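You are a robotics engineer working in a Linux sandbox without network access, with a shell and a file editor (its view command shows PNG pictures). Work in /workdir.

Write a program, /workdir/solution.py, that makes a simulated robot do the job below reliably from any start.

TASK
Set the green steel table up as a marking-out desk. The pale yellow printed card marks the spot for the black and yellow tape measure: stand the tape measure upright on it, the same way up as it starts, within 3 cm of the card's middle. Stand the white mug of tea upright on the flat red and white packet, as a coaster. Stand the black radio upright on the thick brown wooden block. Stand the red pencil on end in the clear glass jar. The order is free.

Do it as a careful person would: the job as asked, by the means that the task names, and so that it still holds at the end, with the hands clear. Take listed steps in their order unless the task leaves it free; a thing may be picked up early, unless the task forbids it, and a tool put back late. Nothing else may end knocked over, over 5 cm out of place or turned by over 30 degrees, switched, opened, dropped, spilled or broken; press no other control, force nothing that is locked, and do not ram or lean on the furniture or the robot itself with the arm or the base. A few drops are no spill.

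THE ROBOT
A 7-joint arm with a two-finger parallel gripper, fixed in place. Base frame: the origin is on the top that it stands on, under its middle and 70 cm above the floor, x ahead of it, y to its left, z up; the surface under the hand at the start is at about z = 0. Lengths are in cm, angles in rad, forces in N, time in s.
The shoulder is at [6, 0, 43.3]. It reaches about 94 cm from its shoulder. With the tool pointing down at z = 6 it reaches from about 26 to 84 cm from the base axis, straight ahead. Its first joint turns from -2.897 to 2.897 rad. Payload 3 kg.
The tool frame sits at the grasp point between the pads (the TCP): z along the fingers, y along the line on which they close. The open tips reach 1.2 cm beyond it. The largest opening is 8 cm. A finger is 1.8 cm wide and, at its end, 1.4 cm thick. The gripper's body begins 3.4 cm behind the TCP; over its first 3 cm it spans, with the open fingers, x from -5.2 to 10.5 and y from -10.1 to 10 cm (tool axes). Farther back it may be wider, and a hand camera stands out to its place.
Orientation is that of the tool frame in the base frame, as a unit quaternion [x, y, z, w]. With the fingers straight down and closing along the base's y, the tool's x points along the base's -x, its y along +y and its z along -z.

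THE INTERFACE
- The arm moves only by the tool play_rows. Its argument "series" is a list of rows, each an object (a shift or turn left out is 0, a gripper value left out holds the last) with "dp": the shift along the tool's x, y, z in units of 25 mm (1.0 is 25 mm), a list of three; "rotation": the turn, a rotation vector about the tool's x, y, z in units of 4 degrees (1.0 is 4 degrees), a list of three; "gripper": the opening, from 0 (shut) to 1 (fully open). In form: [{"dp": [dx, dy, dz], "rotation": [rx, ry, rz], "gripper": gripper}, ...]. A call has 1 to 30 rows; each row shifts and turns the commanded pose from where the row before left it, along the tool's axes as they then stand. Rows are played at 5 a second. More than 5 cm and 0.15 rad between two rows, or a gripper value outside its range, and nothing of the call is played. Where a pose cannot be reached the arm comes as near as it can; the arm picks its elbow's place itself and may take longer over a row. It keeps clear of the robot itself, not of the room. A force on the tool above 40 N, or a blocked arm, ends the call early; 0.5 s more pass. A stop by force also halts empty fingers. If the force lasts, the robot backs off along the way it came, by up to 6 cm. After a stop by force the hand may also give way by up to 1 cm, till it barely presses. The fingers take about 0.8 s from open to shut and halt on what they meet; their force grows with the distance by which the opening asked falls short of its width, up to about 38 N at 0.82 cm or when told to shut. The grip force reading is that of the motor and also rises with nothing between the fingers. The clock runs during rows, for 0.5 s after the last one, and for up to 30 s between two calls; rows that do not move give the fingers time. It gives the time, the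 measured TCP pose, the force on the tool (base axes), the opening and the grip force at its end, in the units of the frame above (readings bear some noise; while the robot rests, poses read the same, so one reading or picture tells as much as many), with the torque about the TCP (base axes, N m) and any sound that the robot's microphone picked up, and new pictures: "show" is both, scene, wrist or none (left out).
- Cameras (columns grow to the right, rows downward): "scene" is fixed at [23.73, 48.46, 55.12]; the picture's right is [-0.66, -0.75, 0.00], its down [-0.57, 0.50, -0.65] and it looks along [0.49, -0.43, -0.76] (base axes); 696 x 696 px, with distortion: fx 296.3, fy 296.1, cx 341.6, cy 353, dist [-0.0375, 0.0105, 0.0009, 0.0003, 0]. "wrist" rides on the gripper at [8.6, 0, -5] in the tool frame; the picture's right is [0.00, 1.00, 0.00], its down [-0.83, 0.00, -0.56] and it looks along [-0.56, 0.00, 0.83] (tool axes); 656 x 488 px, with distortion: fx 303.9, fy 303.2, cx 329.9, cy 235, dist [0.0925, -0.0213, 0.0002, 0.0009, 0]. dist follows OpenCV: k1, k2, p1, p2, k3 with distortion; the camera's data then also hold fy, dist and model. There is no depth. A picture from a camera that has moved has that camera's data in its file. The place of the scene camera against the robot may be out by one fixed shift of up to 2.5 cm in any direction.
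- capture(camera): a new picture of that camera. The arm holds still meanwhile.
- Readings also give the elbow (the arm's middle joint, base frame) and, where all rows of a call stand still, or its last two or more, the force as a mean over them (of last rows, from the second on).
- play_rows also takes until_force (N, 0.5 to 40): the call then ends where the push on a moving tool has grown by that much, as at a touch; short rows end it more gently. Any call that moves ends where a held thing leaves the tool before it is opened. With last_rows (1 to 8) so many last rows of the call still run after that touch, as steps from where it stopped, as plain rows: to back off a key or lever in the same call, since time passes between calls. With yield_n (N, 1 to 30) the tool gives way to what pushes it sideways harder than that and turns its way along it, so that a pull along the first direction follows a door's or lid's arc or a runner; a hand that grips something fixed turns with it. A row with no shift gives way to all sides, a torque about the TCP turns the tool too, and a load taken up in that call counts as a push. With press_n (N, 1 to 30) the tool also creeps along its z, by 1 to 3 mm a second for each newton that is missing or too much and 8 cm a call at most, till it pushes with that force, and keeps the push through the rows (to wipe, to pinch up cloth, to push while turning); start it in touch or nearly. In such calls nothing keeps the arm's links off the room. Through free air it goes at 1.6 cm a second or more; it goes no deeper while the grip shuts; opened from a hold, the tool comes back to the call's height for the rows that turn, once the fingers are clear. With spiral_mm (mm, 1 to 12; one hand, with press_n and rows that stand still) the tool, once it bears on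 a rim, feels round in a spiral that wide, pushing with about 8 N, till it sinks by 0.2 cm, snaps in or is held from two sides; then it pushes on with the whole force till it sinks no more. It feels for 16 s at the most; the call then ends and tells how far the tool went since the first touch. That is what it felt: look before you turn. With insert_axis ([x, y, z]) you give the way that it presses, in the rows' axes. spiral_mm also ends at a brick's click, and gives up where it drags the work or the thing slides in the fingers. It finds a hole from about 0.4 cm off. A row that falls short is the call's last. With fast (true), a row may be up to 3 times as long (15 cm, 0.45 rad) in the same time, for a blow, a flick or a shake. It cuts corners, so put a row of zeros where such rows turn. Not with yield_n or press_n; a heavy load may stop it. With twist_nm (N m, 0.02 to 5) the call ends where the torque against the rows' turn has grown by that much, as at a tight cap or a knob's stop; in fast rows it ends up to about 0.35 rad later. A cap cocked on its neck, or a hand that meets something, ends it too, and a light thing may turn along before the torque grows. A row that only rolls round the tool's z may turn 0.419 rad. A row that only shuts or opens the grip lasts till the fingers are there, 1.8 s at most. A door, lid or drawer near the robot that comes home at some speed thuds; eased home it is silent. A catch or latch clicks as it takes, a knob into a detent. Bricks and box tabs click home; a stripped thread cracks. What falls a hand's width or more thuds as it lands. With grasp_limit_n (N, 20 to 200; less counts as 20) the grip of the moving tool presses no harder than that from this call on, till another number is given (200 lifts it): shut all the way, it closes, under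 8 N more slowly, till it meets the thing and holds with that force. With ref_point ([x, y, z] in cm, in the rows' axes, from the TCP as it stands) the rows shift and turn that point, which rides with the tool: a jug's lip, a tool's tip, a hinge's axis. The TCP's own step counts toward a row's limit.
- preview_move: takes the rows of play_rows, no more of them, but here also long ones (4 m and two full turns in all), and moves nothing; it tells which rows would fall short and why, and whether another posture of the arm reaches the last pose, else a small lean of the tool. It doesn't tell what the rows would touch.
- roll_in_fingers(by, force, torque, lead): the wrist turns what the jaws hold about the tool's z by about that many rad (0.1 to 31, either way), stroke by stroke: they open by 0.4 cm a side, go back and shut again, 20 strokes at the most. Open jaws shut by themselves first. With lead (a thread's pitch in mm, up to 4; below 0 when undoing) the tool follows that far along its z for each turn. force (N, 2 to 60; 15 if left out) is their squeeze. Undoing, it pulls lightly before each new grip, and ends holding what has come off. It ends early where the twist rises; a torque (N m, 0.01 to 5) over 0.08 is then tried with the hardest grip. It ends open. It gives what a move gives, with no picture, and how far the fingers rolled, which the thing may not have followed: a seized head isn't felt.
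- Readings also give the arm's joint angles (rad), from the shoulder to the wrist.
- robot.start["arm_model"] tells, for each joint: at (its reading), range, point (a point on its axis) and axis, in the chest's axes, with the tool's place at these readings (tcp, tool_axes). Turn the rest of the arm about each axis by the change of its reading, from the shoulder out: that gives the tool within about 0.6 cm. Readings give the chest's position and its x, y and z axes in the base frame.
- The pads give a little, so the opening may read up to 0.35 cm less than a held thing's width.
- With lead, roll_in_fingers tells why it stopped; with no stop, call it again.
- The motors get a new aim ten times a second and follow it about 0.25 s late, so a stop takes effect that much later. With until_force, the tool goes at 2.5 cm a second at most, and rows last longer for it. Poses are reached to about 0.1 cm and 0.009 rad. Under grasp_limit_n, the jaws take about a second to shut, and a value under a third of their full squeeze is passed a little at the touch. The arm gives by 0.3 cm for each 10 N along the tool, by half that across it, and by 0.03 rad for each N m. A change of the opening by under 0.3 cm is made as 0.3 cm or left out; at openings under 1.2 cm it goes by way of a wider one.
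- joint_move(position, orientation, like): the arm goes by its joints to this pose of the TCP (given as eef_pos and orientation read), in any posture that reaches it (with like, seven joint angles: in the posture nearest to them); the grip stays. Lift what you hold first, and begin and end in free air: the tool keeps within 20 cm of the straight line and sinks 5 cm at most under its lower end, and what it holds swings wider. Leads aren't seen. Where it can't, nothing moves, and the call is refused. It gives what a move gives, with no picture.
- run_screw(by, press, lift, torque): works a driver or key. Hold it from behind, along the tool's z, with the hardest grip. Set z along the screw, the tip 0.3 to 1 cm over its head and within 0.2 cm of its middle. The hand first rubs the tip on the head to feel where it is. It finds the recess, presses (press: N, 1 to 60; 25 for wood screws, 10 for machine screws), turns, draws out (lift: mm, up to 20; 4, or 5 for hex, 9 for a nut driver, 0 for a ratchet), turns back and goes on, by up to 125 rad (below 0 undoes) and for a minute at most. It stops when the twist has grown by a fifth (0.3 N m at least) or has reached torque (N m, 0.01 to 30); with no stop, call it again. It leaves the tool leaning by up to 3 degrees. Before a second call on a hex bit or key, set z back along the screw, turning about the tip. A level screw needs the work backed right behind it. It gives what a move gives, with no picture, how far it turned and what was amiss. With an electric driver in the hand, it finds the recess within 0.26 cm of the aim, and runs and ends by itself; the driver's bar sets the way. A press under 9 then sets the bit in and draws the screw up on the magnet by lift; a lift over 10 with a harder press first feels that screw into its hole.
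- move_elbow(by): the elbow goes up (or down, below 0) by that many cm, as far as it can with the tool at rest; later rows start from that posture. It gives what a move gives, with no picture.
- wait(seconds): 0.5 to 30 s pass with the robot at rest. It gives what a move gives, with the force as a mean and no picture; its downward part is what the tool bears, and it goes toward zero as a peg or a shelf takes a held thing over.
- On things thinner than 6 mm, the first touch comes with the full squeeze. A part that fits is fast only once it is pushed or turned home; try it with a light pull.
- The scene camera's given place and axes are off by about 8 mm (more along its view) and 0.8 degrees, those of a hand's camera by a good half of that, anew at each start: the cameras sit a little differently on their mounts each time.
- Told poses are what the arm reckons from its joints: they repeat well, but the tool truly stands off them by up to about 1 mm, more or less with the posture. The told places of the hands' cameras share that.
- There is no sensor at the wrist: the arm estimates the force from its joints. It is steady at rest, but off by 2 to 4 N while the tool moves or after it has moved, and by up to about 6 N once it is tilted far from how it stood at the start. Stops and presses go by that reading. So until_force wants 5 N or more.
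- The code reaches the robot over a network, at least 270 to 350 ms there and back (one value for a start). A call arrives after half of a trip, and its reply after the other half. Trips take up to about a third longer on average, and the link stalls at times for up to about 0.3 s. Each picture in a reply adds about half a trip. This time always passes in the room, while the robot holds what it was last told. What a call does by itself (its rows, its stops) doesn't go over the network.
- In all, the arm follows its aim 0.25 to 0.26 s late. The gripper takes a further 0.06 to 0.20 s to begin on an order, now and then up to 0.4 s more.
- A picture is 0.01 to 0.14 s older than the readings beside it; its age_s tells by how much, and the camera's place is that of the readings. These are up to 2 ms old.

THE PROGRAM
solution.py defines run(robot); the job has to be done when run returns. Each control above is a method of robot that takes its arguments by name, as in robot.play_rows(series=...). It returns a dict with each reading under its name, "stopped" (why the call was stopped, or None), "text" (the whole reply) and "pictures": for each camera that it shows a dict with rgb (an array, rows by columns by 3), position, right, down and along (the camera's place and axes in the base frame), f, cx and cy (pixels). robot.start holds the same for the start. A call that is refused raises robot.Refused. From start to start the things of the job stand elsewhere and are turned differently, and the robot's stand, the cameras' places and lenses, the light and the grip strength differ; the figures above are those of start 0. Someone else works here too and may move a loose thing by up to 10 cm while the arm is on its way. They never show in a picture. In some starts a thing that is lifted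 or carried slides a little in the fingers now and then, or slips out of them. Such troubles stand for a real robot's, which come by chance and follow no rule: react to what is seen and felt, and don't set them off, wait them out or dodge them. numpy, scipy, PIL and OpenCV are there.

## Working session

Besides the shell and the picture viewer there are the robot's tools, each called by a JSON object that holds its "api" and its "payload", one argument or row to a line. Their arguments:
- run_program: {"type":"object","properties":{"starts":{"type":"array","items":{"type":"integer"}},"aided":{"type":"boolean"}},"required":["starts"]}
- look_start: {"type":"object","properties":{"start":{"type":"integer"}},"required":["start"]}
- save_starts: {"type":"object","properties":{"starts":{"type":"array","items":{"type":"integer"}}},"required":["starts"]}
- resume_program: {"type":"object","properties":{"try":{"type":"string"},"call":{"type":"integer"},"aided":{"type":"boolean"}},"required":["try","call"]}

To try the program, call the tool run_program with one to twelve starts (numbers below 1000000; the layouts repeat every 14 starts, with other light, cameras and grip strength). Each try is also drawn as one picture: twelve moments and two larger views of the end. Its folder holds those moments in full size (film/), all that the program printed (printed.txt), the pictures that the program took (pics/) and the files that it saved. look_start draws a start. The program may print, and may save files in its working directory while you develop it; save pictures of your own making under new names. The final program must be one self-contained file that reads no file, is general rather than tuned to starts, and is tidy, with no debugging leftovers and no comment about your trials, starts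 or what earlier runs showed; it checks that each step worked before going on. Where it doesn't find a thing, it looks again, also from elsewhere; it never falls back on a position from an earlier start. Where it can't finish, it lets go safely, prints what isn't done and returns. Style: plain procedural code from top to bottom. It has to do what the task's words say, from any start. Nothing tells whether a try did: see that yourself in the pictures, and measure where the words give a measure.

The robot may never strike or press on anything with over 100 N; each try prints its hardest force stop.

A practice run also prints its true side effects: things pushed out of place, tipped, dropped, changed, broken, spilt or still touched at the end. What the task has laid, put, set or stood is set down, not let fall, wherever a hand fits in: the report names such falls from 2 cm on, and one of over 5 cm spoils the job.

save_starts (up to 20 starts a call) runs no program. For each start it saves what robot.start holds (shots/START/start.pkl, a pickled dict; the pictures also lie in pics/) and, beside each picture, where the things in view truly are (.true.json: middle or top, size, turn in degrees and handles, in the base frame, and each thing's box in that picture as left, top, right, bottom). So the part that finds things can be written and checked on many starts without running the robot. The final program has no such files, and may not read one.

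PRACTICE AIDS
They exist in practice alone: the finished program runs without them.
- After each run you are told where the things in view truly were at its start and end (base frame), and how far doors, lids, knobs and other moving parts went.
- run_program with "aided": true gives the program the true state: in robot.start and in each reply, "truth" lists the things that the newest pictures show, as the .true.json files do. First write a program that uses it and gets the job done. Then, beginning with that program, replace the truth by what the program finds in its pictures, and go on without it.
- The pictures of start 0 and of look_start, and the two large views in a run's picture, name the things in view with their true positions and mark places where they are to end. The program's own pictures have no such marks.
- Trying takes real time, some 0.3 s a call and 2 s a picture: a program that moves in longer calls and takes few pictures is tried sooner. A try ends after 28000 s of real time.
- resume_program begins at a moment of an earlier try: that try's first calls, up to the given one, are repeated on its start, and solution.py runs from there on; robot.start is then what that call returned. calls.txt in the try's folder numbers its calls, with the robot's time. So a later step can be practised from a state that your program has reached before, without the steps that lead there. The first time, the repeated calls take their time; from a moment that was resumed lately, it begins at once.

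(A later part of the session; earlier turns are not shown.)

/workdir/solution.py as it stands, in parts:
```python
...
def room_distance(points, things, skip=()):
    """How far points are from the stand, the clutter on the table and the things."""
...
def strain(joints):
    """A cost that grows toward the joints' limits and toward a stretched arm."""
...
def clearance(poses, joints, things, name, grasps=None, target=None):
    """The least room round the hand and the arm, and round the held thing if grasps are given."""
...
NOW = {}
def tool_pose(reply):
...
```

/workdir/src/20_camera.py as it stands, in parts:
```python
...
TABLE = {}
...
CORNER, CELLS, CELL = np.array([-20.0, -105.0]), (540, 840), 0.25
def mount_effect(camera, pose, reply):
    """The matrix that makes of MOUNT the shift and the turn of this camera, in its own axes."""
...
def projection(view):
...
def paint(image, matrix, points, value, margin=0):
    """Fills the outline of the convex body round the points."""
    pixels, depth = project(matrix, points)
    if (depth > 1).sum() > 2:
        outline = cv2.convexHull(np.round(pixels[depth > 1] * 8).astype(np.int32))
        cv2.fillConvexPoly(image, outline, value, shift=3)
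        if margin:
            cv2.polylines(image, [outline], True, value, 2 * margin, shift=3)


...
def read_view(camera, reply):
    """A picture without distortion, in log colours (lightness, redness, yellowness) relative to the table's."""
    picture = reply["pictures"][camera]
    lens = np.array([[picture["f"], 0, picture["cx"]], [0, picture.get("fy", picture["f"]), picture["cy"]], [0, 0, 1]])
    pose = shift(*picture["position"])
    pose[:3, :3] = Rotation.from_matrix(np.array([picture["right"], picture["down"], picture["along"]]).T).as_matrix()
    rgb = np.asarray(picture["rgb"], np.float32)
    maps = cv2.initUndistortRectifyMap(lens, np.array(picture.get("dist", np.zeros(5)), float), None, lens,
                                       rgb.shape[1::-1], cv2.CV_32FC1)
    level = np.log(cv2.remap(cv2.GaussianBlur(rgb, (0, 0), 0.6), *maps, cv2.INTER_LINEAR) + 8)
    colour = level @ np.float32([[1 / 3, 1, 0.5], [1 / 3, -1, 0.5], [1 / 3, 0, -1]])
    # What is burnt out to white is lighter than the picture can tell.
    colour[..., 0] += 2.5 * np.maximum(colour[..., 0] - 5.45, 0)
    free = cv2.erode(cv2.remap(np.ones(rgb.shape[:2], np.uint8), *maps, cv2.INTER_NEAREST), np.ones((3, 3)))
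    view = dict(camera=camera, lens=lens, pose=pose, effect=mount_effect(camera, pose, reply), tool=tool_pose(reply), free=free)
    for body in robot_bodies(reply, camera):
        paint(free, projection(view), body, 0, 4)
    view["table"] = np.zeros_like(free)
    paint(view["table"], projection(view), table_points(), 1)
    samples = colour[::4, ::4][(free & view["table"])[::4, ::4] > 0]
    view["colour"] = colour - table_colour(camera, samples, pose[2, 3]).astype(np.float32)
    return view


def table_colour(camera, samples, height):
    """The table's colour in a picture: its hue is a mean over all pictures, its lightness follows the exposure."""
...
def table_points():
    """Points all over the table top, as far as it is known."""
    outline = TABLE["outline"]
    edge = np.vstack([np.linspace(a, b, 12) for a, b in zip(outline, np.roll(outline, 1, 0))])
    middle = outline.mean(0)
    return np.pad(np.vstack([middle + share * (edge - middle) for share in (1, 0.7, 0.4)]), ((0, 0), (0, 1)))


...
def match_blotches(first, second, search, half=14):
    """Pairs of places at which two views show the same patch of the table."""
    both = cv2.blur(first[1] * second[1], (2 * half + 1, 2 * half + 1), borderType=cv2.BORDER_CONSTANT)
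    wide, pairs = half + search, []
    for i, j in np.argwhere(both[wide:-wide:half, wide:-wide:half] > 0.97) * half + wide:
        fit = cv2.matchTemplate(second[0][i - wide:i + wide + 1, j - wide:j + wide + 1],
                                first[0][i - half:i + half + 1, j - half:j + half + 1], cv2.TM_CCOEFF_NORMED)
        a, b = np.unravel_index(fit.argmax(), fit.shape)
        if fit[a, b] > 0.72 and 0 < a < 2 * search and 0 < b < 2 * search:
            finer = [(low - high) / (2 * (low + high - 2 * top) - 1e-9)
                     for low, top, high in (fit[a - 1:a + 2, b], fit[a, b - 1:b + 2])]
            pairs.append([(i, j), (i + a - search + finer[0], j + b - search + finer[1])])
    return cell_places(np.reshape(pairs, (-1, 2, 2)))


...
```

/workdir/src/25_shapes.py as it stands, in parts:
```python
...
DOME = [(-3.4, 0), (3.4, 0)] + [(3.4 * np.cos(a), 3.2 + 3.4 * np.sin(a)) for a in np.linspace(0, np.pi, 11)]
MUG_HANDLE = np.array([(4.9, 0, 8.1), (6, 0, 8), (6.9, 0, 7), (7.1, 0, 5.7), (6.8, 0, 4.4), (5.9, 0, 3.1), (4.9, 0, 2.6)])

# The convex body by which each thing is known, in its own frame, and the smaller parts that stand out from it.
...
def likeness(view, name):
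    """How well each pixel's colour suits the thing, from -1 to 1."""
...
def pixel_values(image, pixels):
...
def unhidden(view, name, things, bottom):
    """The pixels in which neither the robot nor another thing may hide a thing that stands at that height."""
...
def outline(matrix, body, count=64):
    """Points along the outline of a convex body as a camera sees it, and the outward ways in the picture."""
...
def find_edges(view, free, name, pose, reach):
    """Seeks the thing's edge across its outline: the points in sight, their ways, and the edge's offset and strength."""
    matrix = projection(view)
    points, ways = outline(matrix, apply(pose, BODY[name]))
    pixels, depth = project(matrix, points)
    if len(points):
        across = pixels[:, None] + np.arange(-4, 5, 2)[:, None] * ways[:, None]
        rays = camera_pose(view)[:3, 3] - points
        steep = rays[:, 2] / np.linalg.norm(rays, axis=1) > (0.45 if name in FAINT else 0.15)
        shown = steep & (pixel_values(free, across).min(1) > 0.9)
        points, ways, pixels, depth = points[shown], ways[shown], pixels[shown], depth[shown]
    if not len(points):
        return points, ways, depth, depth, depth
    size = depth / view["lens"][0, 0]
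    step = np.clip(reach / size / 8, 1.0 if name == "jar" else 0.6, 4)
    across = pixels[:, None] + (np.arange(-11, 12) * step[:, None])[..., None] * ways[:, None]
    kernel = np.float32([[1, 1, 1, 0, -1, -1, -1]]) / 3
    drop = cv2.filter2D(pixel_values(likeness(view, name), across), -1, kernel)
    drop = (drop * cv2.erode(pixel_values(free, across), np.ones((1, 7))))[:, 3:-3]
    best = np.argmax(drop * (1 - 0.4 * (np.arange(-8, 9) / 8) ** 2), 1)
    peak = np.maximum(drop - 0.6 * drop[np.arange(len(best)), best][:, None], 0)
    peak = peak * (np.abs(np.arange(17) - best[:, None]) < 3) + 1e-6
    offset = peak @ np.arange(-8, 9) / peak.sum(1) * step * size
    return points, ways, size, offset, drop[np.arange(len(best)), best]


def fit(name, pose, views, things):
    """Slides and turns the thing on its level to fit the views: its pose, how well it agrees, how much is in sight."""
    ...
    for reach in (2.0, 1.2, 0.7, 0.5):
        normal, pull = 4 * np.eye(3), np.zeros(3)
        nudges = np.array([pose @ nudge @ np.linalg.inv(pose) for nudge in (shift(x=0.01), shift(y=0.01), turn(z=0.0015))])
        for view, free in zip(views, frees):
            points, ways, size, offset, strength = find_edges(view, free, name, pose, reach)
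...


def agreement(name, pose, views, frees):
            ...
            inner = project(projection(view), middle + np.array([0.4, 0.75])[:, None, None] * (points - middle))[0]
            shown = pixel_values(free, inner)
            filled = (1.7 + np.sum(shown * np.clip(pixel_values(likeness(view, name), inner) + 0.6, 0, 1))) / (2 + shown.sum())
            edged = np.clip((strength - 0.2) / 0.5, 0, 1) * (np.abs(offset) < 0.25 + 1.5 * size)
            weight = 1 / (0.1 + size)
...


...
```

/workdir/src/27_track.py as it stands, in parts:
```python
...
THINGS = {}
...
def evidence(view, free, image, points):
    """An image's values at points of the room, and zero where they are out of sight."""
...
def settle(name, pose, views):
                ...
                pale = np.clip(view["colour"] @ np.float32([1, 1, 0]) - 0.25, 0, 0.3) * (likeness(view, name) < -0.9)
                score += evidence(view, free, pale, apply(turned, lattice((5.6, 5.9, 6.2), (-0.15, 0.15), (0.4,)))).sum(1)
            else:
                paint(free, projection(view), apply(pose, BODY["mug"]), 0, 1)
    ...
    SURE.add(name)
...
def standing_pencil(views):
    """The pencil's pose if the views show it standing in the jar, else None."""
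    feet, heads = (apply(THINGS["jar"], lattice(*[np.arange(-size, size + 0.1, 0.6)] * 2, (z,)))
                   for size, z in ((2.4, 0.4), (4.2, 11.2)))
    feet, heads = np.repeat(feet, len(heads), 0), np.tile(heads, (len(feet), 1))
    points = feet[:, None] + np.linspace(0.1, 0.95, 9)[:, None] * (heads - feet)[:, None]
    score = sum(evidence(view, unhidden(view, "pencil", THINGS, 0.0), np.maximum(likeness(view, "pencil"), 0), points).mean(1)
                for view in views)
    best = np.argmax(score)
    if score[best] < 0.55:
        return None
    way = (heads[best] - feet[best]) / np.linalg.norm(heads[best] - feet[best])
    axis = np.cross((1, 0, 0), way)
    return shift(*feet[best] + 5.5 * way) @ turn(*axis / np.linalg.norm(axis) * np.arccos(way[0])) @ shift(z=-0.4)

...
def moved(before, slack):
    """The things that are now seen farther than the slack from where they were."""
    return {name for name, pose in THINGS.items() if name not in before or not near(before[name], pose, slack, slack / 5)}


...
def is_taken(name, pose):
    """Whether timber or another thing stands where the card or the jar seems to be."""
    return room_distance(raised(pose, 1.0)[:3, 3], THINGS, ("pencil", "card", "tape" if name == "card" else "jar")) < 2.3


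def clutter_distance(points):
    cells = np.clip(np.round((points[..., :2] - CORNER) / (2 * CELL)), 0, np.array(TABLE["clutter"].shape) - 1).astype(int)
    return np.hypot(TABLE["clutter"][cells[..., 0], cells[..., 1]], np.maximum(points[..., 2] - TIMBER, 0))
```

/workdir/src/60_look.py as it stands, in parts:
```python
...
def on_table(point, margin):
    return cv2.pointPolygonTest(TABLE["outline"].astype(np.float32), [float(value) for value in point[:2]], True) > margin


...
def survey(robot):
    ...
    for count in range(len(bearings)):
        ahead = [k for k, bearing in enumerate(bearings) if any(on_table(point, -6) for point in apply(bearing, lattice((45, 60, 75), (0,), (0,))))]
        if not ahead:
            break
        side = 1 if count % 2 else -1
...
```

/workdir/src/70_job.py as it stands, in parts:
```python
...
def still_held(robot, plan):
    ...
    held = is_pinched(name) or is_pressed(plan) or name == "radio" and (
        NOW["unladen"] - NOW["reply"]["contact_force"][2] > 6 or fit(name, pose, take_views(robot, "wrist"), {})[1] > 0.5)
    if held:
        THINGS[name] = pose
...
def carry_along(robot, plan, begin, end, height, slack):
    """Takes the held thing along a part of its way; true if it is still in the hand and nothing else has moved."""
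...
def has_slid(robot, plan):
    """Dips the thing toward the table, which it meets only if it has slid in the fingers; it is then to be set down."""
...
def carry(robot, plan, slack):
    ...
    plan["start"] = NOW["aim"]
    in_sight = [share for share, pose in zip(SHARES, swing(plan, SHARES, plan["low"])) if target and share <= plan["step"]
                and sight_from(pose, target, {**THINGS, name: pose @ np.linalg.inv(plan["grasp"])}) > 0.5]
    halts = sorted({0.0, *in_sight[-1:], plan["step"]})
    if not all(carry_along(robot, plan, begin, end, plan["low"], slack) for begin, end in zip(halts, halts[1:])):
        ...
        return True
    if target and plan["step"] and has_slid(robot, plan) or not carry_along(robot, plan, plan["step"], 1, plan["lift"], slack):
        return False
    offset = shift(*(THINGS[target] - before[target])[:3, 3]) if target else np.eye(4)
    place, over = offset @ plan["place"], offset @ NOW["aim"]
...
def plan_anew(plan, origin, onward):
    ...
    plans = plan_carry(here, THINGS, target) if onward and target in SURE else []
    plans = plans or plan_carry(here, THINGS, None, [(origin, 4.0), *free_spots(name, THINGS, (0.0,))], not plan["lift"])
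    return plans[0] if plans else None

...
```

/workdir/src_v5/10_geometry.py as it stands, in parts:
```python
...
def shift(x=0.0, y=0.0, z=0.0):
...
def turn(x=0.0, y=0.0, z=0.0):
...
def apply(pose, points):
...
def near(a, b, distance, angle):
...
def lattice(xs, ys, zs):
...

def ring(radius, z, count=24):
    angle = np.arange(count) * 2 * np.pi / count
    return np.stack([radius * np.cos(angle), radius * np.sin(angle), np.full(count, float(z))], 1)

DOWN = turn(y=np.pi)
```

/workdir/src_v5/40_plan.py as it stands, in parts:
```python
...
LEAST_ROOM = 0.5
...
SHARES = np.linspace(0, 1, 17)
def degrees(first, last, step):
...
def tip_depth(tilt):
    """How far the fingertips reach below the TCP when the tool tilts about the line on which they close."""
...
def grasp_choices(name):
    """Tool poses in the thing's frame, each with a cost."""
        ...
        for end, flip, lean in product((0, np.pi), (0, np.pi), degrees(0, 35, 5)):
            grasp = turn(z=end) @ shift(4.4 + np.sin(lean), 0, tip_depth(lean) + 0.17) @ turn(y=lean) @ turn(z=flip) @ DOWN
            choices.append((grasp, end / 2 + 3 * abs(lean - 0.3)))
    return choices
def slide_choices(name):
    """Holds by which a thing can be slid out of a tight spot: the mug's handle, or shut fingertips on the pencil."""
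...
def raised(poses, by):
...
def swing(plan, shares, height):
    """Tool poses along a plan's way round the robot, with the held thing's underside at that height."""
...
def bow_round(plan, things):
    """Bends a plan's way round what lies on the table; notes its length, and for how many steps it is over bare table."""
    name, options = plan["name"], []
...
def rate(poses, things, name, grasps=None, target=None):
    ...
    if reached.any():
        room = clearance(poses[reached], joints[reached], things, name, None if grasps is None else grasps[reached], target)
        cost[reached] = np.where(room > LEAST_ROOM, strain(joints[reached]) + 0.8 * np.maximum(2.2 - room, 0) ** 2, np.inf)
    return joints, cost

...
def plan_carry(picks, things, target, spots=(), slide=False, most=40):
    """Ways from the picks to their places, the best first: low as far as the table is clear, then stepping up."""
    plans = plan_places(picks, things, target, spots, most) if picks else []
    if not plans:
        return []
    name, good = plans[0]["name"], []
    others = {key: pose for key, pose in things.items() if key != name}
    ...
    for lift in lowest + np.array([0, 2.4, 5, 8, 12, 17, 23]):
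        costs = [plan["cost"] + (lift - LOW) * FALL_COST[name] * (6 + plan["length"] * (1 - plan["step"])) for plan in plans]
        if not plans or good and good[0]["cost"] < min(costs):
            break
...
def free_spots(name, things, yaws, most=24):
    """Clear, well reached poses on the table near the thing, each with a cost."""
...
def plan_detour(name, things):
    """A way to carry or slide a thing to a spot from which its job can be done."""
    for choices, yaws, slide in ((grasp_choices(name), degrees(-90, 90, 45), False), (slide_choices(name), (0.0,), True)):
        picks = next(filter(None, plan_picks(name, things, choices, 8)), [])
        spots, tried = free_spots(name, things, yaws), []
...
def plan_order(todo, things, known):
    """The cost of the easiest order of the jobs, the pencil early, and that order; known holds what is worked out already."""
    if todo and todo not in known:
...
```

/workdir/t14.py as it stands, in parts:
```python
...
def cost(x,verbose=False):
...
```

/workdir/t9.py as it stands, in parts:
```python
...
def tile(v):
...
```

```bash
cd /workdir && python3 - <<'E'
def sub(f,a,b):
    f='src/'+f; s=open(f).read(); assert s.count(a)==1,(f,a,s.count(a)); open(f,'w').write(s.replace(a,b))
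sub('10_geometry.py','''def ring(radius, z, count=24):
    angle = np.arange(count) * 2 * np.pi / count
    return np.stack([radius * np.cos(angle), radius * np.sin(angle), np.full(count, float(z))], 1)''',
'''def ring(size, z, count=24):
    angle = np.arange(count) * 2 * np.pi / count
    return np.stack([size * np.cos(angle), size * np.sin(angle), np.full(count, float(z))], 1)''')
sub('20_camera.py','''        outline = cv2.convexHull(np.round(pixels[depth > 1] * 8).astype(np.int32))
        cv2.fillConvexPoly(image, outline, value, shift=3)
        if margin:
            cv2.polylines(image, [outline], True''','''        hull = cv2.convexHull(np.round(pixels[depth > 1] * 8).astype(np.int32))
        cv2.fillConvexPoly(image, hull, value, shift=3)
        if margin:
            cv2.polylines(image, [hull], True''')
sub('20_camera.py','''    outline = TABLE["outline"]
    edge = np.vstack([np.linspace(a, b, 12) for a, b in zip(outline, np.roll(outline, 1, 0))])
    middle = outline.mean(0)
''','''    corners = TABLE["outline"]
    edge = np.vstack([np.linspace(a, b, 12) for a, b in zip(corners, np.roll(corners, 1, 0))])
    middle = corners.mean(0)
''')
sub('20_camera.py','''        fit = cv2.matchTemplate(second[0][i - wide:i + wide + 1, j - wide:j + wide + 1],
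                                first[0][i - half:i + half + 1, j - half:j + half + 1], cv2.TM_CCOEFF_NORMED)
        a, b = np.unravel_index(fit.argmax(), fit.shape)
        if fit[a, b] > 0.72''','''        alike = cv2.matchTemplate(second[0][i - wide:i + wide + 1, j - wide:j + wide + 1],
                                  first[0][i - half:i + half + 1, j - half:j + half + 1], cv2.TM_CCOEFF_NORMED)
        a, b = np.unravel_index(alike.argmax(), alike.shape)
        if alike[a, b] > 0.72''')
sub('20_camera.py','''(fit[a - 1:a + 2, b], fit[a, b - 1:b + 2])''','''(alike[a - 1:a + 2, b], alike[a, b - 1:b + 2])''')
sub('20_camera.py','''    view = dict(camera=camera, lens=lens, pose=pose, effect=mount_effect(camera, pose, reply), tool=tool_pose(reply), free=free)
''','''    view = dict(camera=camera, lens=lens, pose=pose, effect=mount_effect(camera, pose, reply), tool=tool_pose(reply),
                free=free, table=np.zeros_like(free))
''')
sub('20_camera.py','''    view["table"] = np.zeros_like(free)
''','')
sub('25_shapes.py','''(7.1, 0, 5.7), (6.8, 0, 4.4), (5.9''','''(7.1, 0, 5.7),
                       (6.8, 0, 4.4), (5.9''')
sub('25_shapes.py','''"""Seeks the thing's edge across its outline: the points in sight, their ways, and the edge's offset and strength."""''',
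'''"""Seeks the edge across a thing's outline: points in sight, their ways and pixel sizes, offsets and strengths."""''')
sub('25_shapes.py','''        nudges = np.array([pose @ nudge @ np.linalg.inv(pose) for nudge in (shift(x=0.01), shift(y=0.01), turn(z=0.0015))])
''','''        nudges = pose @ np.array([shift(x=0.01), shift(y=0.01), turn(z=0.0015)]) @ np.linalg.inv(pose)
''')
sub('25_shapes.py','''            shown = pixel_values(free, inner)
            filled = (1.7 + np.sum(shown * np.clip(pixel_values(likeness(view, name), inner) + 0.6, 0, 1))) / (2 + shown.sum())
''','''            shown, alike = pixel_values(free, inner), pixel_values(likeness(view, name), inner)
            filled = (1.7 + np.sum(shown * np.clip(alike + 0.6, 0, 1))) / (2 + shown.sum())
''')
sub('27_track.py','''                score += evidence(view, free, pale, apply(turned, lattice((5.6, 5.9, 6.2), (-0.15, 0.15), (0.4,)))).sum(1)
''','''                tips = apply(turned, lattice((5.6, 5.9, 6.2), (-0.15, 0.15), (0.4,)))
                score += evidence(view, free, pale, tips).sum(1)
''')
sub('27_track.py','''    feet, heads = (apply(THINGS["jar"], lattice(*[np.arange(-size, size + 0.1, 0.6)] * 2, (z,)))
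                   for size, z in ((2.4, 0.4), (4.2, 11.2)))
    feet, heads = np.repeat(feet, len(heads), 0), np.tile(heads, (len(feet), 1))
    points = feet[:, None] + np.linspace(0.1, 0.95, 9)[:, None] * (heads - feet)[:, None]
    score = sum(evidence(view, unhidden(view, "pencil", THINGS, 0.0), np.maximum(likeness(view, "pencil"), 0), points).mean(1)
                for view in views)
    best = np.argmax(score)
    if score[best] < 0.55:
        return None
    way = (heads[best] - feet[best]) / np.linalg.norm(heads[best] - feet[best])
    axis = np.cross((1, 0, 0), way)
    return shift(*feet[best] + 5.5 * way)''','''    lows, highs = (apply(THINGS["jar"], lattice(*[np.arange(-size, size + 0.1, 0.6)] * 2, (z,)))
                   for size, z in ((2.4, 0.4), (4.2, 11.2)))
    lows, highs = np.repeat(lows, len(highs), 0), np.tile(highs, (len(lows), 1))
    points = lows[:, None] + np.linspace(0.1, 0.95, 9)[:, None] * (highs - lows)[:, None]
    score = np.zeros(len(points))
    for view in views:
        red = np.maximum(likeness(view, "pencil"), 0)
        score += evidence(view, unhidden(view, "pencil", THINGS, 0.0), red, points).mean(1)
    best = np.argmax(score)
    if score[best] < 0.55:
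        return None
    way = (highs[best] - lows[best]) / np.linalg.norm(highs[best] - lows[best])
    axis = np.cross((1, 0, 0), way)
    return shift(*lows[best] + 5.5 * way)''')
sub('27_track.py','''    return {name for name, pose in THINGS.items() if name not in before or not near(before[name], pose, slack, slack / 5)}
''','''    return {name for name in THINGS if name not in before or not near(before[name], THINGS[name], slack, slack / 5)}
''')
sub('27_track.py','''    return room_distance(raised(pose, 1.0)[:3, 3], THINGS, ("pencil", "card", "tape" if name == "card" else "jar")) < 2.3
''','''    allowed = ("pencil", "card", "tape" if name == "card" else "jar")
    return room_distance(raised(pose, 1.0)[:3, 3], THINGS, allowed) < 2.3
''')
sub('27_track.py','''    cells = np.clip(np.round((points[..., :2] - CORNER) / (2 * CELL)), 0, np.array(TABLE["clutter"].shape) - 1).astype(int)
''','''    cells = np.round((points[..., :2] - CORNER) / (2 * CELL)).astype(int).clip(0, np.array(TABLE["clutter"].shape) - 1)
''')
sub('40_plan.py','''            grasp = turn(z=end) @ shift(4.4 + np.sin(lean), 0, tip_depth(lean) + 0.17) @ turn(y=lean) @ turn(z=flip) @ DOWN
            choices.append((grasp, end''','''            spot = turn(z=end) @ shift(4.4 + np.sin(lean), 0, tip_depth(lean) + 0.17)
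            choices.append((spot @ turn(y=lean) @ turn(z=flip) @ DOWN, end''')
sub('40_plan.py','''"""Bends a plan's way round what lies on the table; notes its length, and for how many steps it is over bare table."""''',
'''"""Bends a plan's way round what lies on the table; notes its length and its number of steps over bare table."""''')
sub('40_plan.py','''        room = clearance(poses[reached], joints[reached], things, name, None if grasps is None else grasps[reached], target)
        cost[reached] = np.where(room > LEAST_ROOM, strain(joints[reached]) + 0.8 * np.maximum(2.2 - room, 0) ** 2, np.inf)
''','''        held = None if grasps is None else grasps[reached]
        room = clearance(poses[reached], joints[reached], things, name, held, target)
        tightness = np.where(room > LEAST_ROOM, 0.8 * np.maximum(2.2 - room, 0) ** 2, np.inf)
        cost[reached] = strain(joints[reached]) + tightness
''')
sub('40_plan.py','''(6 + plan["length"] * (1 - plan["step"])) for plan in plans]''','''(6 + plan["length"] * (1 - plan["step"]))
                 for plan in plans]''')
sub('40_plan.py','''    for choices, yaws, slide in ((grasp_choices(name), degrees(-90, 90, 45), False), (slide_choices(name), (0.0,), True)):
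''','''    for slide in (False, True):
        choices, yaws = (slide_choices(name), (0.0,)) if slide else (grasp_choices(name), degrees(-90, 90, 45))
''')
sub('40_plan.py','''"""The cost of the easiest order of the jobs, the pencil early, and that order; known holds what is worked out already."""''',
'''"""The cost of the easiest order of the jobs, the pencil early, and that order; known keeps what is worked out."""''')
sub('60_look.py','''    return cv2.pointPolygonTest(TABLE["outline"].astype(np.float32), [float(value) for value in point[:2]], True) > margin
''','''    return cv2.pointPolygonTest(TABLE["outline"].astype(np.float32), (float(point[0]), float(point[1])), True) > margin
''')
sub('60_look.py','''        ahead = [k for k, bearing in enumerate(bearings) if any(on_table(point, -6) for point in apply(bearing, lattice((45, 60, 75), (0,), (0,))))]
''','''        ahead = [k for k, bearing in enumerate(bearings)
                 if any(on_table(point, -6) for point in apply(bearing, lattice((45, 60, 75), (0,), (0,))))]
''')
sub('70_job.py','''        NOW["unladen"] - NOW["reply"]["contact_force"][2] > 6 or fit(''','''        NOW["unladen"] - NOW["reply"]["contact_force"][2] > 6
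        or fit(''')
sub('70_job.py','''    in_sight = [share for share, pose in zip(SHARES, swing(plan, SHARES, plan["low"])) if target and share <= plan["step"]
''','''    in_sight = [share for share, pose in zip(SHARES, swing(plan, SHARES, plan["low"]))
                if target and share <= plan["step"]
''')
sub('70_job.py','''    if target and plan["step"] and has_slid(robot, plan) or not carry_along(robot, plan, plan["step"], 1, plan["lift"], slack):
        return False
''','''    if target and plan["step"] and has_slid(robot, plan):
        return False
    if not carry_along(robot, plan, plan["step"], 1, plan["lift"], slack):
        return False
''')
sub('70_job.py','''    plans = plans or plan_carry(here, THINGS, None, [(origin, 4.0), *free_spots(name, THINGS, (0.0,))], not plan["lift"])
''','''    if not plans:
        plans = plan_carry(here, THINGS, None, [(origin, 4.0), *free_spots(name, THINGS, (0.0,))], not plan["lift"])
''')
E
./mk.sh final; awk 'length>120{print FILENAME":"FNR": "length": "$0}' src/[0-8]*.py; grep -n '#' solution.py | grep -v -- '-----' | cut -c1-170; grep -n 'view\["table"\]' solution.py
```

```text
1516 ../solution.py
12:# Poses are 4 x 4 matrices; lengths are in cm and angles in rad.
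66:# Pictures, and how the cameras truly sit on their mounts
69:# The shift and turn of the hand camera, those of the scene camera, and the reading errors of two wrist joints.
72:# What is known of the table: its colour to each camera with the weight of that estimate, its outline and its clutter.
76:# The map of the table: its first corner, its number of cells and their size.
142:    # What is burnt out to white is lighter than the picture can tell.
274:# Finding things
288:# The convex body by which each thing is known, in its own frame, and the smaller parts that stand out from it.
455:# Keeping track of things
463:# The packet's red band looks much like the pencil, and the end of a plank like the card.
561:        # Stacked things blur into each other from afar: such a view only confirms them, or calls for a closer one.
618:# The arm's kinematics and its room to move
623:# Each thing's bulk in its own frame: (round, middle, half size).
789:        # A thing that stands close by something may stay that close while it leaves.
801:# Choosing grasps, places and the ways between them
811:# Things are carried low, so that a slip does little harm; each has a cost per cm of way and cm of further height.
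830:        # Fingers that come a little askew turn it straight as they shut.
835:        # Where there is room the fingers shut under the bar, which then hangs on them; else they pinch it.
1109:# Moving
1217:# Looking round
1315:# The jobs
1444:        # Pads that still bear some of its weight would drag its bar along.
149:    paint(view["table"], projection(view), table_points(), 1)
150:    samples = colour[::4, ::4][(free & view["table"])[::4, ::4] > 0]
```

```bash
cd /workdir && python3 - <<'E'
def sub(f,a,b):
    f='src/'+f; s=open(f).read(); assert s.count(a)==1,(f,a,s.count(a)); open(f,'w').write(s.replace(a,b))
sub('20_camera.py','''    view = dict(camera=camera, lens=lens, pose=pose, effect=mount_effect(camera, pose, reply), tool=tool_pose(reply),
                free=free, table=np.zeros_like(free))
''','''    view = dict(camera=camera, lens=lens, pose=pose, effect=mount_effect(camera, pose, reply), tool=tool_pose(reply))
''')
sub('20_camera.py','''    paint(view["table"], projection(view), table_points(), 1)
    samples = colour[::4, ::4][(free & view["table"])[::4, ::4] > 0]
    view["colour"] = colour - table_colour(camera, samples, pose[2, 3]).astype(np.float32)
    return view
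''','''    table = np.zeros_like(free)
    paint(table, projection(view), table_points(), 1)
    samples = colour[::4, ::4][(free & table)[::4, ::4] > 0]
    return dict(view, free=free, colour=colour - table_colour(camera, samples, pose[2, 3]).astype(np.float32))
''')
E
export OMP_NUM_THREADS=1; (python3 u41.py 0 >v/a0.txt & python3 u41.py 1 >v/a1.txt; wait); cat v/a0.txt v/a1.txt | grep -v '\[\] \[\]' | cut -c1-200; cat v/a0.txt v/a1.txt | wc -l; ./mk.sh
```

```text
128 2 area old 14516 new 14516 margin 12.0 [] [('tape', array([ 0.3, 13.5]))]
144 4 area old 11230 new 11230 margin 12.9 [] [('tape', array([0.2, 9.5]))]
116 4 area old 11461 new 11461 margin 11.9 [] [('mug', array([1.1, 1. ]))]
69
1569 ../solution.py
```

{"api": "run_program", "payload": {
  "starts": [177,178,179,180,181,182,183,184,185,186,187,188]
}}

```text
start 177: the program ran to its end; ended at 313 s after 111 calls; force stops 0; side effects: none; picture: runs/027_start177/film.png
truly, at the start (base frame, cm): tape measure middle [47.5, -58.7, 3.3], turned 0.0 degrees; job card middle [48.0, -51.8, 0.0], turned 0.0 degrees; mug middle [62.2, -63.9, 4.8], turned -144.0 degrees; disc packet middle [73.2, -48.3, 1.3], turned -47.0 degrees; radio middle [40.6, 1.4, 9.6], turned -79.0 degrees; timber offcut middle [69.5, -15.7, 3.0], turned -74.0 degrees; carpenter pencil middle [46.5, -42.2, 0.4], turned 173.0 degrees; brush jar top [51.6, -25.2, 0.4], turned 55.0 degrees; radio tuning knob middle [37.5, -9.3, 5.6], turned to 0.0 degrees (shut 0.0, open 270.0)
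truly, at the end (base frame, cm): tape measure middle [48.0, -51.8, 3.4], turned 0.0 degrees; job card middle [48.0, -51.8, 0.0], turned 0.0 degrees; mug middle [71.7, -49.3, 7.2], turned -139.0 degrees; disc packet middle [73.2, -48.3, 1.2], turned -47.0 degrees; radio middle [70.3, -15.4, 15.6], turned -75.0 degrees; timber offcut middle [69.5, -15.7, 3.0], turned -74.0 degrees; carpenter pencil middle [51.7, -24.9, 5.9], turned 73.0 degrees; brush jar top [51.6, -25.2, 0.4], turned 55.0 degrees; radio volume knob middle [66.7, -21.8, 11.6], turned to 0.0 degrees (shut 0.0, open 270.0); radio tuning knob middle [68.0, -26.3, 11.6], turned to 0.0 degrees (shut 0.0, open 270.0); brush jar middle [51.6, -25.2, 4.5], turned 55.0 degrees
truly, parts that move: radio tuning knob turns from 0 (shut) to 270 (open) degrees: 0 at the start, 0 to 0 on the way, 0 at the end; radio volume knob turns from 0 (shut) to 270 (open) degrees: 0 at the start, 0 to 0 on the way, 0 at the end

start 178: the program ran to its end; ended at 570 s after 186 calls; force stops 1, the hardest at 42 N; side effects: job card was pushed out of place; picture: runs/027_start178/film.png
truly, at the start (base frame, cm): tape measure middle [48.1, -31.5, 3.3], turned 0.0 degrees; job card middle [52.7, -60.4, 0.0], turned -66.0 degrees; mug middle [70.7, -49.1, 4.8], turned -144.0 degrees; disc packet middle [70.4, -31.1, 1.3], turned -129.0 degrees; radio middle [43.5, 0.2, 9.6], turned -15.0 degrees; timber offcut middle [77.5, 0.0, 3.0], turned 0.0 degrees; carpenter pencil middle [51.7, -21.5, 0.4], turned 73.0 degrees; brush jar top [66.7, -14.3, 0.4], turned -28.0 degrees; radio volume knob middle [47.2, -6.1, 5.6], turned to 0.0 degrees (shut 0.0, open 270.0); radio tuning knob middle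 [51.8, -7.3, 5.6], turned to 0.0 degrees (shut 0.0, open 270.0); brush jar middle [66.7, -14.3, 4.5], turned -28.0 degrees
truly, at the end (base frame, cm): tape measure middle [51.7, -69.9, 3.4], turned -43.0 degrees; job card middle [51.6, -69.8, 0.0], turned -73.0 degrees; mug middle [68.9, -32.8, 7.2], turned -128.0 degrees; disc packet middle [70.4, -31.1, 1.2], turned -129.0 degrees; radio middle [77.6, 0.5, 15.6], turned 0.0 degrees; timber offcut middle [77.5, 0.0, 3.0], turned 0.0 degrees; carpenter pencil middle [66.6, -14.5, 5.9], turned 52.0 degrees; brush jar top [66.7, -14.3, 0.4], turned -28.0 degrees; radio volume knob middle [82.7, -4.7, 11.6], turned to 0.0 degrees (shut 0.0, open 270.0); brush jar middle [66.7, -14.3, 4.5], turned -28.0 degrees; radio tuning knob middle [87.4, -4.7, 11.6], turned to 0.0 degrees (shut 0.0, open 270.0)
truly, parts that move: radio volume knob turns from 0 (shut) to 270 (open) degrees: 0 at the start, 0 to 0 on the way, 0 at the end; radio tuning knob turns from 0 (shut) to 270 (open) degrees: 0 at the start, 0 to 0 on the way, 0 at the end

start 179: the program ran to its end; ended at 309 s after 105 calls; force stops 0; side effects: none; picture: runs/027_start179/film.png
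truly, at the start (base frame, cm): tape measure middle [42.3, -42.5, 3.3], turned 0.0 degrees; job card middle [45.0, -37.0, 0.0], turned 0.0 degrees; mug middle [65.7, -54.1, 4.8], turned 86.0 degrees; disc packet middle [62.6, -26.3, 1.3], turned 117.0 degrees; radio middle [35.4, 4.0, 9.6], turned 157.0 degrees; timber offcut middle [63.7, 12.7, 3.0], turned 81.0 degrees; carpenter pencil middle [50.6, -19.0, 0.4], turned -59.0 degrees; brush jar top [39.0, -23.0, 0.4], turned -125.0 degrees; brush jar middle [39.0, -23.0, 4.5], turned -125.0 degrees
truly, at the end (base frame, cm): tape measure middle [45.0, -37.0, 3.4], turned 0.0 degrees; job card middle [45.0, -37.0, 0.0], turned 0.0 degrees; mug middle [62.1, -24.4, 7.2], turned 99.0 degrees; disc packet middle [62.6, -26.3, 1.2], turned 117.0 degrees; radio middle [64.3, 12.3, 15.6], turned -100.0 degrees; timber offcut middle [63.7, 12.7, 3.0], turned 81.0 degrees; carpenter pencil middle [39.0, -23.0, 5.9], turned 168.0 degrees; brush jar top [39.0, -23.0, 0.4], turned -125.0 degrees; brush jar middle [39.0, -23.0, 4.5], turned -125.0 degrees; radio tuning knob middle [57.5, 3.5, 11.6], turned to 0.0 degrees (shut 0.0, open 270.0)
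truly, parts that move: radio volume knob turns from 0 (shut) to 270 (open) degrees: 0 at the start, 0 to 0 on the way, 0 at the end; radio tuning knob turns from 0 (shut) to 270 (open) degrees: 0 at the start, 0 to 0 on the way, 0 at the end

start 180: the program ran to its end; ended at 450 s after 158 calls; force stops 0; side effects: none; picture: runs/027_start180/film.png
truly, at the start (base frame, cm): tape measure middle [21.9, -62.7, 3.3], turned 0.0 degrees; job card middle [25.3, -38.1, 0.0], turned 64.0 degrees; mug middle [44.3, -63.2, 4.8], turned -38.0 degrees; disc packet middle [44.6, -45.4, 1.3], turned 41.0 degrees; radio middle [29.0, 9.3, 9.6], turned -178.0 degrees; timber offcut middle [67.0, 12.7, 3.0], turned -38.0 degrees; carpenter pencil middle [46.2, -15.7, 0.4], turned 177.0 degrees; brush jar top [67.1, -27.8, 0.4], turned 115.0 degrees; brush jar middle [67.1, -27.8, 4.5], turned 115.0 degrees
truly, at the end (base frame, cm): tape measure middle [25.3, -38.2, 3.4], turned 4.0 degrees; job card middle [25.3, -38.1, 0.0], turned 64.0 degrees; mug middle [46.0, -46.0, 7.2], turned -19.0 degrees; disc packet middle [44.6, -45.4, 1.2], turned 41.0 degrees; radio middle [67.3, 12.3, 15.6], turned 142.0 degrees; timber offcut middle [67.0, 12.7, 3.0], turned -38.0 degrees; carpenter pencil middle [67.0, -27.8, 5.9], turned 106.0 degrees; brush jar top [67.1, -27.8, 0.4], turned 115.0 degrees; brush jar middle [67.1, -27.8, 4.5], turned 115.0 degrees
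truly, parts that move: radio volume knob turns from 0 (shut) to 270 (open) degrees: 0 at the start, 0 to 0 on the way, 0 at the end; radio tuning knob turns from 0 (shut) to 270 (open) degrees: 0 at the start, 0 to 0 on the way, 0 at the end

start 181: the program ran to its end; ended at 396 s after 137 calls; force stops 0; side effects: job card was pushed out of place; picture: runs/027_start181/film.png
truly, at the start (base frame, cm): tape measure middle [41.8, -64.8, 3.3], turned 0.0 degrees; job card middle [43.3, -54.8, 0.0], turned -62.0 degrees; mug middle [62.9, -62.5, 4.8], turned 155.0 degrees; disc packet middle [64.0, -43.1, 1.3], turned 23.0 degrees; radio middle [35.3, -6.3, 9.6], turned -4.0 degrees; timber offcut middle [71.7, 4.8, 3.0], turned 170.0 degrees; carpenter pencil middle [69.4, -29.8, 0.4], turned 34.0 degrees; brush jar top [47.4, -20.6, 0.4], turned 114.0 degrees; radio volume knob middle [40.1, -11.8, 5.6], turned to 0.0 degrees (shut 0.0, open 270.0); radio tuning knob middle [44.8, -12.1, 5.6], turned to 0.0 degrees (shut 0.0, open 270.0); brush jar middle [47.4, -20.6, 4.5], turned 114.0 degrees
truly, at the end (base frame, cm): tape measure middle [43.9, -46.3, 3.4], turned 5.0 degrees; job card middle [43.7, -46.2, 0.0], turned -56.0 degrees; mug middle [62.1, -43.2, 7.2], turned 173.0 degrees; disc packet middle [64.0, -43.1, 1.2], turned 23.0 degrees; radio middle [70.6, 5.9, 15.6], turned -12.0 degrees; timber offcut middle [71.7, 4.8, 3.0], turned 170.0 degrees; carpenter pencil middle [47.4, -20.7, 5.9], turned -75.0 degrees; brush jar top [47.4, -20.6, 0.4], turned 114.0 degrees; brush jar middle [47.4, -20.6, 4.5], turned 114.0 degrees
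truly, parts that move: radio volume knob turns from 0 (shut) to 270 (open) degrees: 0 at the start, 0 to 0 on the way, 0 at the end; radio tuning knob turns from 0 (shut) to 270 (open) degrees: 0 at the start, 0 to 0 on the way, 0 at the end

start 182: the program ran to its end; ended at 330 s after 117 calls; force stops 0; side effects: none; picture: runs/027_start182/film.png
truly, at the start (base frame, cm): tape measure middle [36.1, -13.2, 3.3], turned -45.0 degrees; job card middle [38.6, 11.3, 0.0], turned -102.0 degrees; mug middle [46.8, -5.3, 4.8], turned 98.0 degrees; disc packet middle [57.6, 7.4, 1.3], turned 50.0 degrees; radio middle [64.3, 43.2, 9.6], turned -45.0 degrees; timber offcut middle [86.1, 19.7, 3.0], turned -45.0 degrees; carpenter pencil middle [49.1, 18.6, 0.4], turned 153.0 degrees; brush jar top [66.4, 16.5, 0.4], turned 6.0 degrees
truly, at the end (base frame, cm): tape measure middle [38.6, 11.3, 3.4], turned 3.0 degrees; job card middle [38.6, 11.3, 0.0], turned -102.0 degrees; mug middle [56.7, 9.1, 7.2], turned 126.0 degrees; disc packet middle [57.6, 7.4, 1.2], turned 50.0 degrees; radio middle [87.0, 19.9, 15.6], turned -46.0 degrees; timber offcut middle [86.1, 19.7, 3.0], turned -45.0 degrees; carpenter pencil middle [66.8, 15.1, 5.7], turned -77.0 degrees; brush jar top [66.4, 16.5, 0.4], turned 6.0 degrees; radio volume knob middle [86.9, 12.6, 11.6], turned to 0.0 degrees (shut 0.0, open 270.0); brush jar middle [66.4, 16.5, 4.5], turned 6.0 degrees; radio tuning knob middle [90.1, 9.2, 11.6], turned to 0.0 degrees (shut 0.0, open 270.0)
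truly, parts that move: radio volume knob turns from 0 (shut) to 270 (open) degrees: 0 at the start, 0 to 0 on the way, 0 at the end; radio tuning knob turns from 0 (shut) to 270 (open) degrees: 0 at the start, 0 to 0 on the way, 0 at the end

start 183: the program ran to its end; ended at 337 s after 116 calls; force stops 0; side effects: none; picture: runs/027_start183/film.png
truly, at the start (base frame, cm): tape measure middle [32.1, -64.9, 3.3], turned 0.0 degrees; job card middle [51.3, -39.7, 0.0], turned 2.0 degrees; mug middle [62.7, -58.4, 4.8], turned 34.0 degrees; disc packet middle [44.7, -27.4, 1.3], turned 177.0 degrees; radio middle [36.6, 10.7, 9.6], turned -65.0 degrees; timber offcut middle [62.8, -3.1, 3.0], turned 81.0 degrees; carpenter pencil middle [25.8, -28.3, 0.4], turned -14.0 degrees; brush jar top [35.0, -13.2, 0.4], turned 62.0 degrees; brush jar middle [35.0, -13.2, 4.5], turned 62.0 degrees
truly, at the end (base frame, cm): tape measure middle [51.3, -39.7, 3.4], turned 32.0 degrees; job card middle [51.3, -39.7, 0.0], turned 2.0 degrees; mug middle [45.5, -25.9, 7.2], turned 57.0 degrees; disc packet middle [44.7, -27.4, 1.2], turned 177.0 degrees; radio middle [63.3, -3.2, 15.6], turned -99.0 degrees; timber offcut middle [62.8, -3.1, 3.0], turned 81.0 degrees; carpenter pencil middle [34.9, -14.4, 5.9], turned 25.0 degrees; brush jar top [35.0, -13.2, 0.4], turned 61.0 degrees; radio tuning knob middle [56.6, -12.1, 11.6], turned to 0.0 degrees (shut 0.0, open 270.0); radio volume knob middle [57.3, -7.5, 11.6], turned to 0.0 degrees (shut 0.0, open 270.0); brush jar middle [35.0, -13.2, 4.5], turned 61.0 degrees
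truly, parts that move: radio tuning knob turns from 0 (shut) to 270 (open) degrees: 0 at the start, 0 to 0 on the way, 0 at the end; radio volume knob turns from 0 (shut) to 270 (open) degrees: 0 at the start, 0 to 0 on the way, 0 at the end

start 184: the program ran to its end; ended at 453 s after 175 calls; force stops 0; side effects: none; picture: runs/027_start184/film.png
truly, at the start (base frame, cm): tape measure middle [90.4, -3.7, 3.3], turned 45.0 degrees; job card middle [74.0, 11.5, 0.0], turned -9.0 degrees; mug middle [86.6, 2.8, 4.8], turned -139.0 degrees; disc packet middle [79.8, 30.5, 1.3], turned 150.0 degrees; radio middle [25.2, 28.0, 9.6], turned 123.0 degrees; timber offcut middle [48.1, 60.2, 3.0], turned 96.0 degrees; carpenter pencil middle [62.7, 34.3, 0.4], turned 88.0 degrees; brush jar top [64.7, 45.9, 0.4], turned -133.0 degrees; radio volume knob middle [26.7, 35.1, 5.6], turned to 0.0 degrees (shut 0.0, open 270.0); radio tuning knob middle [24.2, 39.1, 5.6], turned to 0.0 degrees (shut 0.0, open 270.0)
truly, at the end (base frame, cm): tape measure middle [74.2, 11.6, 3.4], turned 36.0 degrees; job card middle [74.0, 11.5, 0.0], turned -9.0 degrees; mug middle [79.4, 28.8, 7.2], turned -87.0 degrees; disc packet middle [79.8, 30.5, 1.2], turned 150.0 degrees; radio middle [47.6, 60.2, 15.6], turned 96.0 degrees; timber offcut middle [48.1, 60.2, 3.0], turned 96.0 degrees; carpenter pencil middle [64.5, 46.1, 5.9], turned -37.0 degrees; brush jar top [64.7, 45.9, 0.4], turned -133.0 degrees; brush jar middle [64.7, 45.9, 4.5], turned -133.0 degrees; radio volume knob middle [52.1, 65.9, 11.6], turned to 0.0 degrees (shut 0.0, open 270.0); radio tuning knob middle [51.6, 70.6, 11.6], turned to 0.0 degrees (shut 0.0, open 270.0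)
truly, parts that move: radio volume knob turns from 0 (shut) to 270 (open) degrees: 0 at the start, 0 to 0 on the way, 0 at the end; radio tuning knob turns from 0 (shut) to 270 (open) degrees: 0 at the start, 0 to 0 on the way, 0 at the end

start 185: the program ran to its end; ended at 369 s after 126 calls; force stops 0; side effects: none; picture: runs/027_start185/film.png
truly, at the start (base frame, cm): tape measure middle [84.1, -10.8, 3.3], turned 45.0 degrees; job card middle [67.3, 8.3, 0.0], turned 53.0 degrees; mug middle [86.2, 9.5, 4.8], turned -49.0 degrees; disc packet middle [72.3, 30.9, 1.3], turned -155.0 degrees; radio middle [22.7, 23.7, 9.6], turned -98.0 degrees; timber offcut middle [39.5, 57.8, 3.0], turned -14.0 degrees; carpenter pencil middle [55.2, 17.5, 0.4], turned 92.0 degrees; brush jar top [55.6, 35.4, 0.4], turned -28.0 degrees; brush jar middle [55.6, 35.4, 4.5], turned -28.0 degrees
truly, at the end (base frame, cm): job card middle [67.3, 8.3, 0.0], turned 53.0 degrees; mug middle [73.5, 29.9, 7.2], turned -35.0 degrees; disc packet middle [72.3, 30.9, 1.2], turned -155.0 degrees; radio middle [40.2, 58.3, 15.6], turned -14.0 degrees; timber offcut middle [39.5, 57.8, 3.0], turned -14.0 degrees; carpenter pencil middle [55.2, 35.6, 5.9], turned -45.0 degrees; brush jar top [55.6, 35.4, 0.4], turned -29.0 degrees; radio tuning knob middle [48.5, 50.9, 11.6], turned to 0.0 degrees (shut 0.0, open 270.0); brush jar middle [55.6, 35.4, 4.5], turned -29.0 degrees; radio volume knob middle [44.0, 52.0, 11.6], turned to 0.0 degrees (shut 0.0, open 270.0)
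truly, parts that move: radio volume knob turns from 0 (shut) to 270 (open) degrees: 0 at the start, 0 to 0 on the way, 0 at the end; radio tuning knob turns from 0 (shut) to 270 (open) degrees: 0 at the start, 0 to 0 on the way, 0 at the end

start 186: the program ran to its end; ended at 372 s after 128 calls; force stops 0; side effects: none; picture: runs/027_start186/film.png
truly, at the start (base frame, cm): tape measure middle [54.4, -58.4, 3.3], turned 0.0 degrees; job card middle [47.7, -41.0, 0.0], turned -91.0 degrees; mug middle [75.3, -59.6, 4.8], turned 124.0 degrees; disc packet middle [62.5, -38.2, 1.3], turned -86.0 degrees; radio middle [41.9, 12.1, 9.6], turned -174.0 degrees; timber offcut middle [74.1, -5.2, 3.0], turned 105.0 degrees; carpenter pencil middle [39.2, -19.7, 0.4], turned 80.0 degrees; brush jar top [57.6, -15.2, 0.4], turned 83.0 degrees
truly, at the end (base frame, cm): tape measure middle [47.8, -41.0, 3.4], turned -1.0 degrees; job card middle [47.7, -41.0, 0.0], turned -91.0 degrees; mug middle [61.9, -36.8, 7.2], turned 136.0 degrees; disc packet middle [62.5, -38.2, 1.2], turned -86.0 degrees; radio middle [74.1, -5.4, 15.6], turned 106.0 degrees; timber offcut middle [74.1, -5.2, 3.0], turned 105.0 degrees; carpenter pencil middle [57.3, -14.7, 5.9], turned -90.0 degrees; brush jar top [57.6, -15.2, 0.4], turned 83.0 degrees; brush jar middle [57.6, -15.2, 4.5], turned 83.0 degrees; radio tuning knob middle [76.3, 5.6, 11.6], turned to 159.9 degrees (shut 0.0, open 270.0)
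truly, parts that move: radio volume knob turns from 0 (shut) to 270 (open) degrees: 0 at the start, 0 to 0 on the way, 0 at the end; radio tuning knob turns from 0 (shut) to 270 (open) degrees: 159.9 at the start, 159.9 to 159.9 on the way, 159.9 at the end

start 187: the program ran to its end; ended at 330 s after 116 calls; force stops 0; side effects: none; picture: runs/027_start187/film.png
truly, at the start (base frame, cm): tape measure middle [47.2, 16.6, 3.3], turned 0.0 degrees; job card middle [27.0, 30.7, 0.0], turned 92.0 degrees; mug middle [31.8, 10.3, 4.8], turned 14.0 degrees; disc packet middle [43.8, 37.6, 1.3], turned -118.0 degrees; radio middle [15.0, 75.9, 9.6], turned 0.0 degrees; timber offcut middle [47.0, 74.7, 3.0], turned 0.0 degrees; carpenter pencil middle [25.6, 43.9, 0.4], turned 165.0 degrees; brush jar top [38.5, 54.9, 0.4], turned 178.0 degrees; long timber middle [-34.5, 40.7, 1.3], turned 1.0 degrees; radio volume knob middle [20.2, 70.8, 5.6], turned to 0.0 degrees (shut 0.0, open 270.0); long timber middle [-34.5, 56.7, 1.3], turned 1.0 degrees
truly, at the end (base frame, cm): tape measure middle [27.1, 30.7, 3.4], turned 31.0 degrees; job card middle [27.0, 30.7, 0.0], turned 92.0 degrees; mug middle [45.4, 38.6, 7.2], turned 17.0 degrees; disc packet middle [43.8, 37.6, 1.2], turned -118.0 degrees; radio middle [47.6, 74.9, 15.6], turned 0.0 degrees; timber offcut middle [47.0, 74.7, 3.0], turned 0.0 degrees; carpenter pencil middle [38.5, 54.9, 5.9], turned -25.0 degrees; brush jar top [38.5, 54.9, 0.4], turned 178.0 degrees; radio volume knob middle [52.8, 69.7, 11.6], turned to 0.0 degrees (shut 0.0, open 270.0); radio tuning knob middle [57.5, 69.7, 11.6], turned to 0.0 degrees (shut 0.0, open 270.0); brush jar middle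 [38.5, 54.9, 4.5], turned 178.0 degrees
truly, parts that move: radio volume knob turns from 0 (shut) to 270 (open) degrees: 0 at the start, 0 to 0 on the way, 0 at the end; radio tuning knob turns from 0 (shut) to 270 (open) degrees: 0 at the start, 0 to 0 on the way, 0 at the end

start 188: the program ran to its end; ended at 422 s after 150 calls; force stops 0; side effects: none; picture: runs/027_start188/film.png
truly, at the start (base frame, cm): tape measure middle [76.3, -8.0, 3.3], turned 45.0 degrees; job card middle [72.9, 15.9, 0.0], turned 43.0 degrees; mug middle [90.6, 11.8, 4.8], turned 172.0 degrees; disc packet middle [81.4, 31.9, 1.3], turned 45.0 degrees; radio middle [30.1, 32.9, 9.6], turned -40.0 degrees; timber offcut middle [42.7, 55.9, 3.0], turned -19.0 degrees; carpenter pencil middle [63.1, 25.7, 0.4], turned 168.0 degrees; long timber middle [26.7, -21.4, 1.3], turned 46.0 degrees; long timber middle [38.0, -32.7, 1.3], turned 46.0 degrees
truly, at the end (base frame, cm): tape measure middle [72.9, 15.9, 3.4], turned 58.0 degrees; job card middle [72.9, 15.9, 0.0], turned 43.0 degrees; mug middle [79.8, 31.5, 7.2], turned -178.0 degrees; disc packet middle [81.4, 31.9, 1.2], turned 45.0 degrees; radio middle [43.1, 56.5, 15.6], turned -20.0 degrees; timber offcut middle [42.7, 55.9, 3.0], turned -19.0 degrees; carpenter pencil middle [61.3, 39.1, 5.9], turned 107.0 degrees; brush jar top [61.3, 39.2, 0.4], turned -66.0 degrees; radio tuning knob middle [50.6, 48.3, 11.6], turned to 0.0 degrees (shut 0.0, open 270.0); radio volume knob middle [46.2, 49.9, 11.6], turned to 0.0 degrees (shut 0.0, open 270.0); brush jar middle [61.3, 39.2, 4.5], turned -66.0 degrees
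truly, parts that move: radio tuning knob turns from 0 (shut) to 270 (open) degrees: 0 at the start, 0 to 0 on the way, 0 at the end; radio volume knob turns from 0 (shut) to 270 (open) degrees: 0 at the start, 0 to 0 on the way, 0 at the end
```

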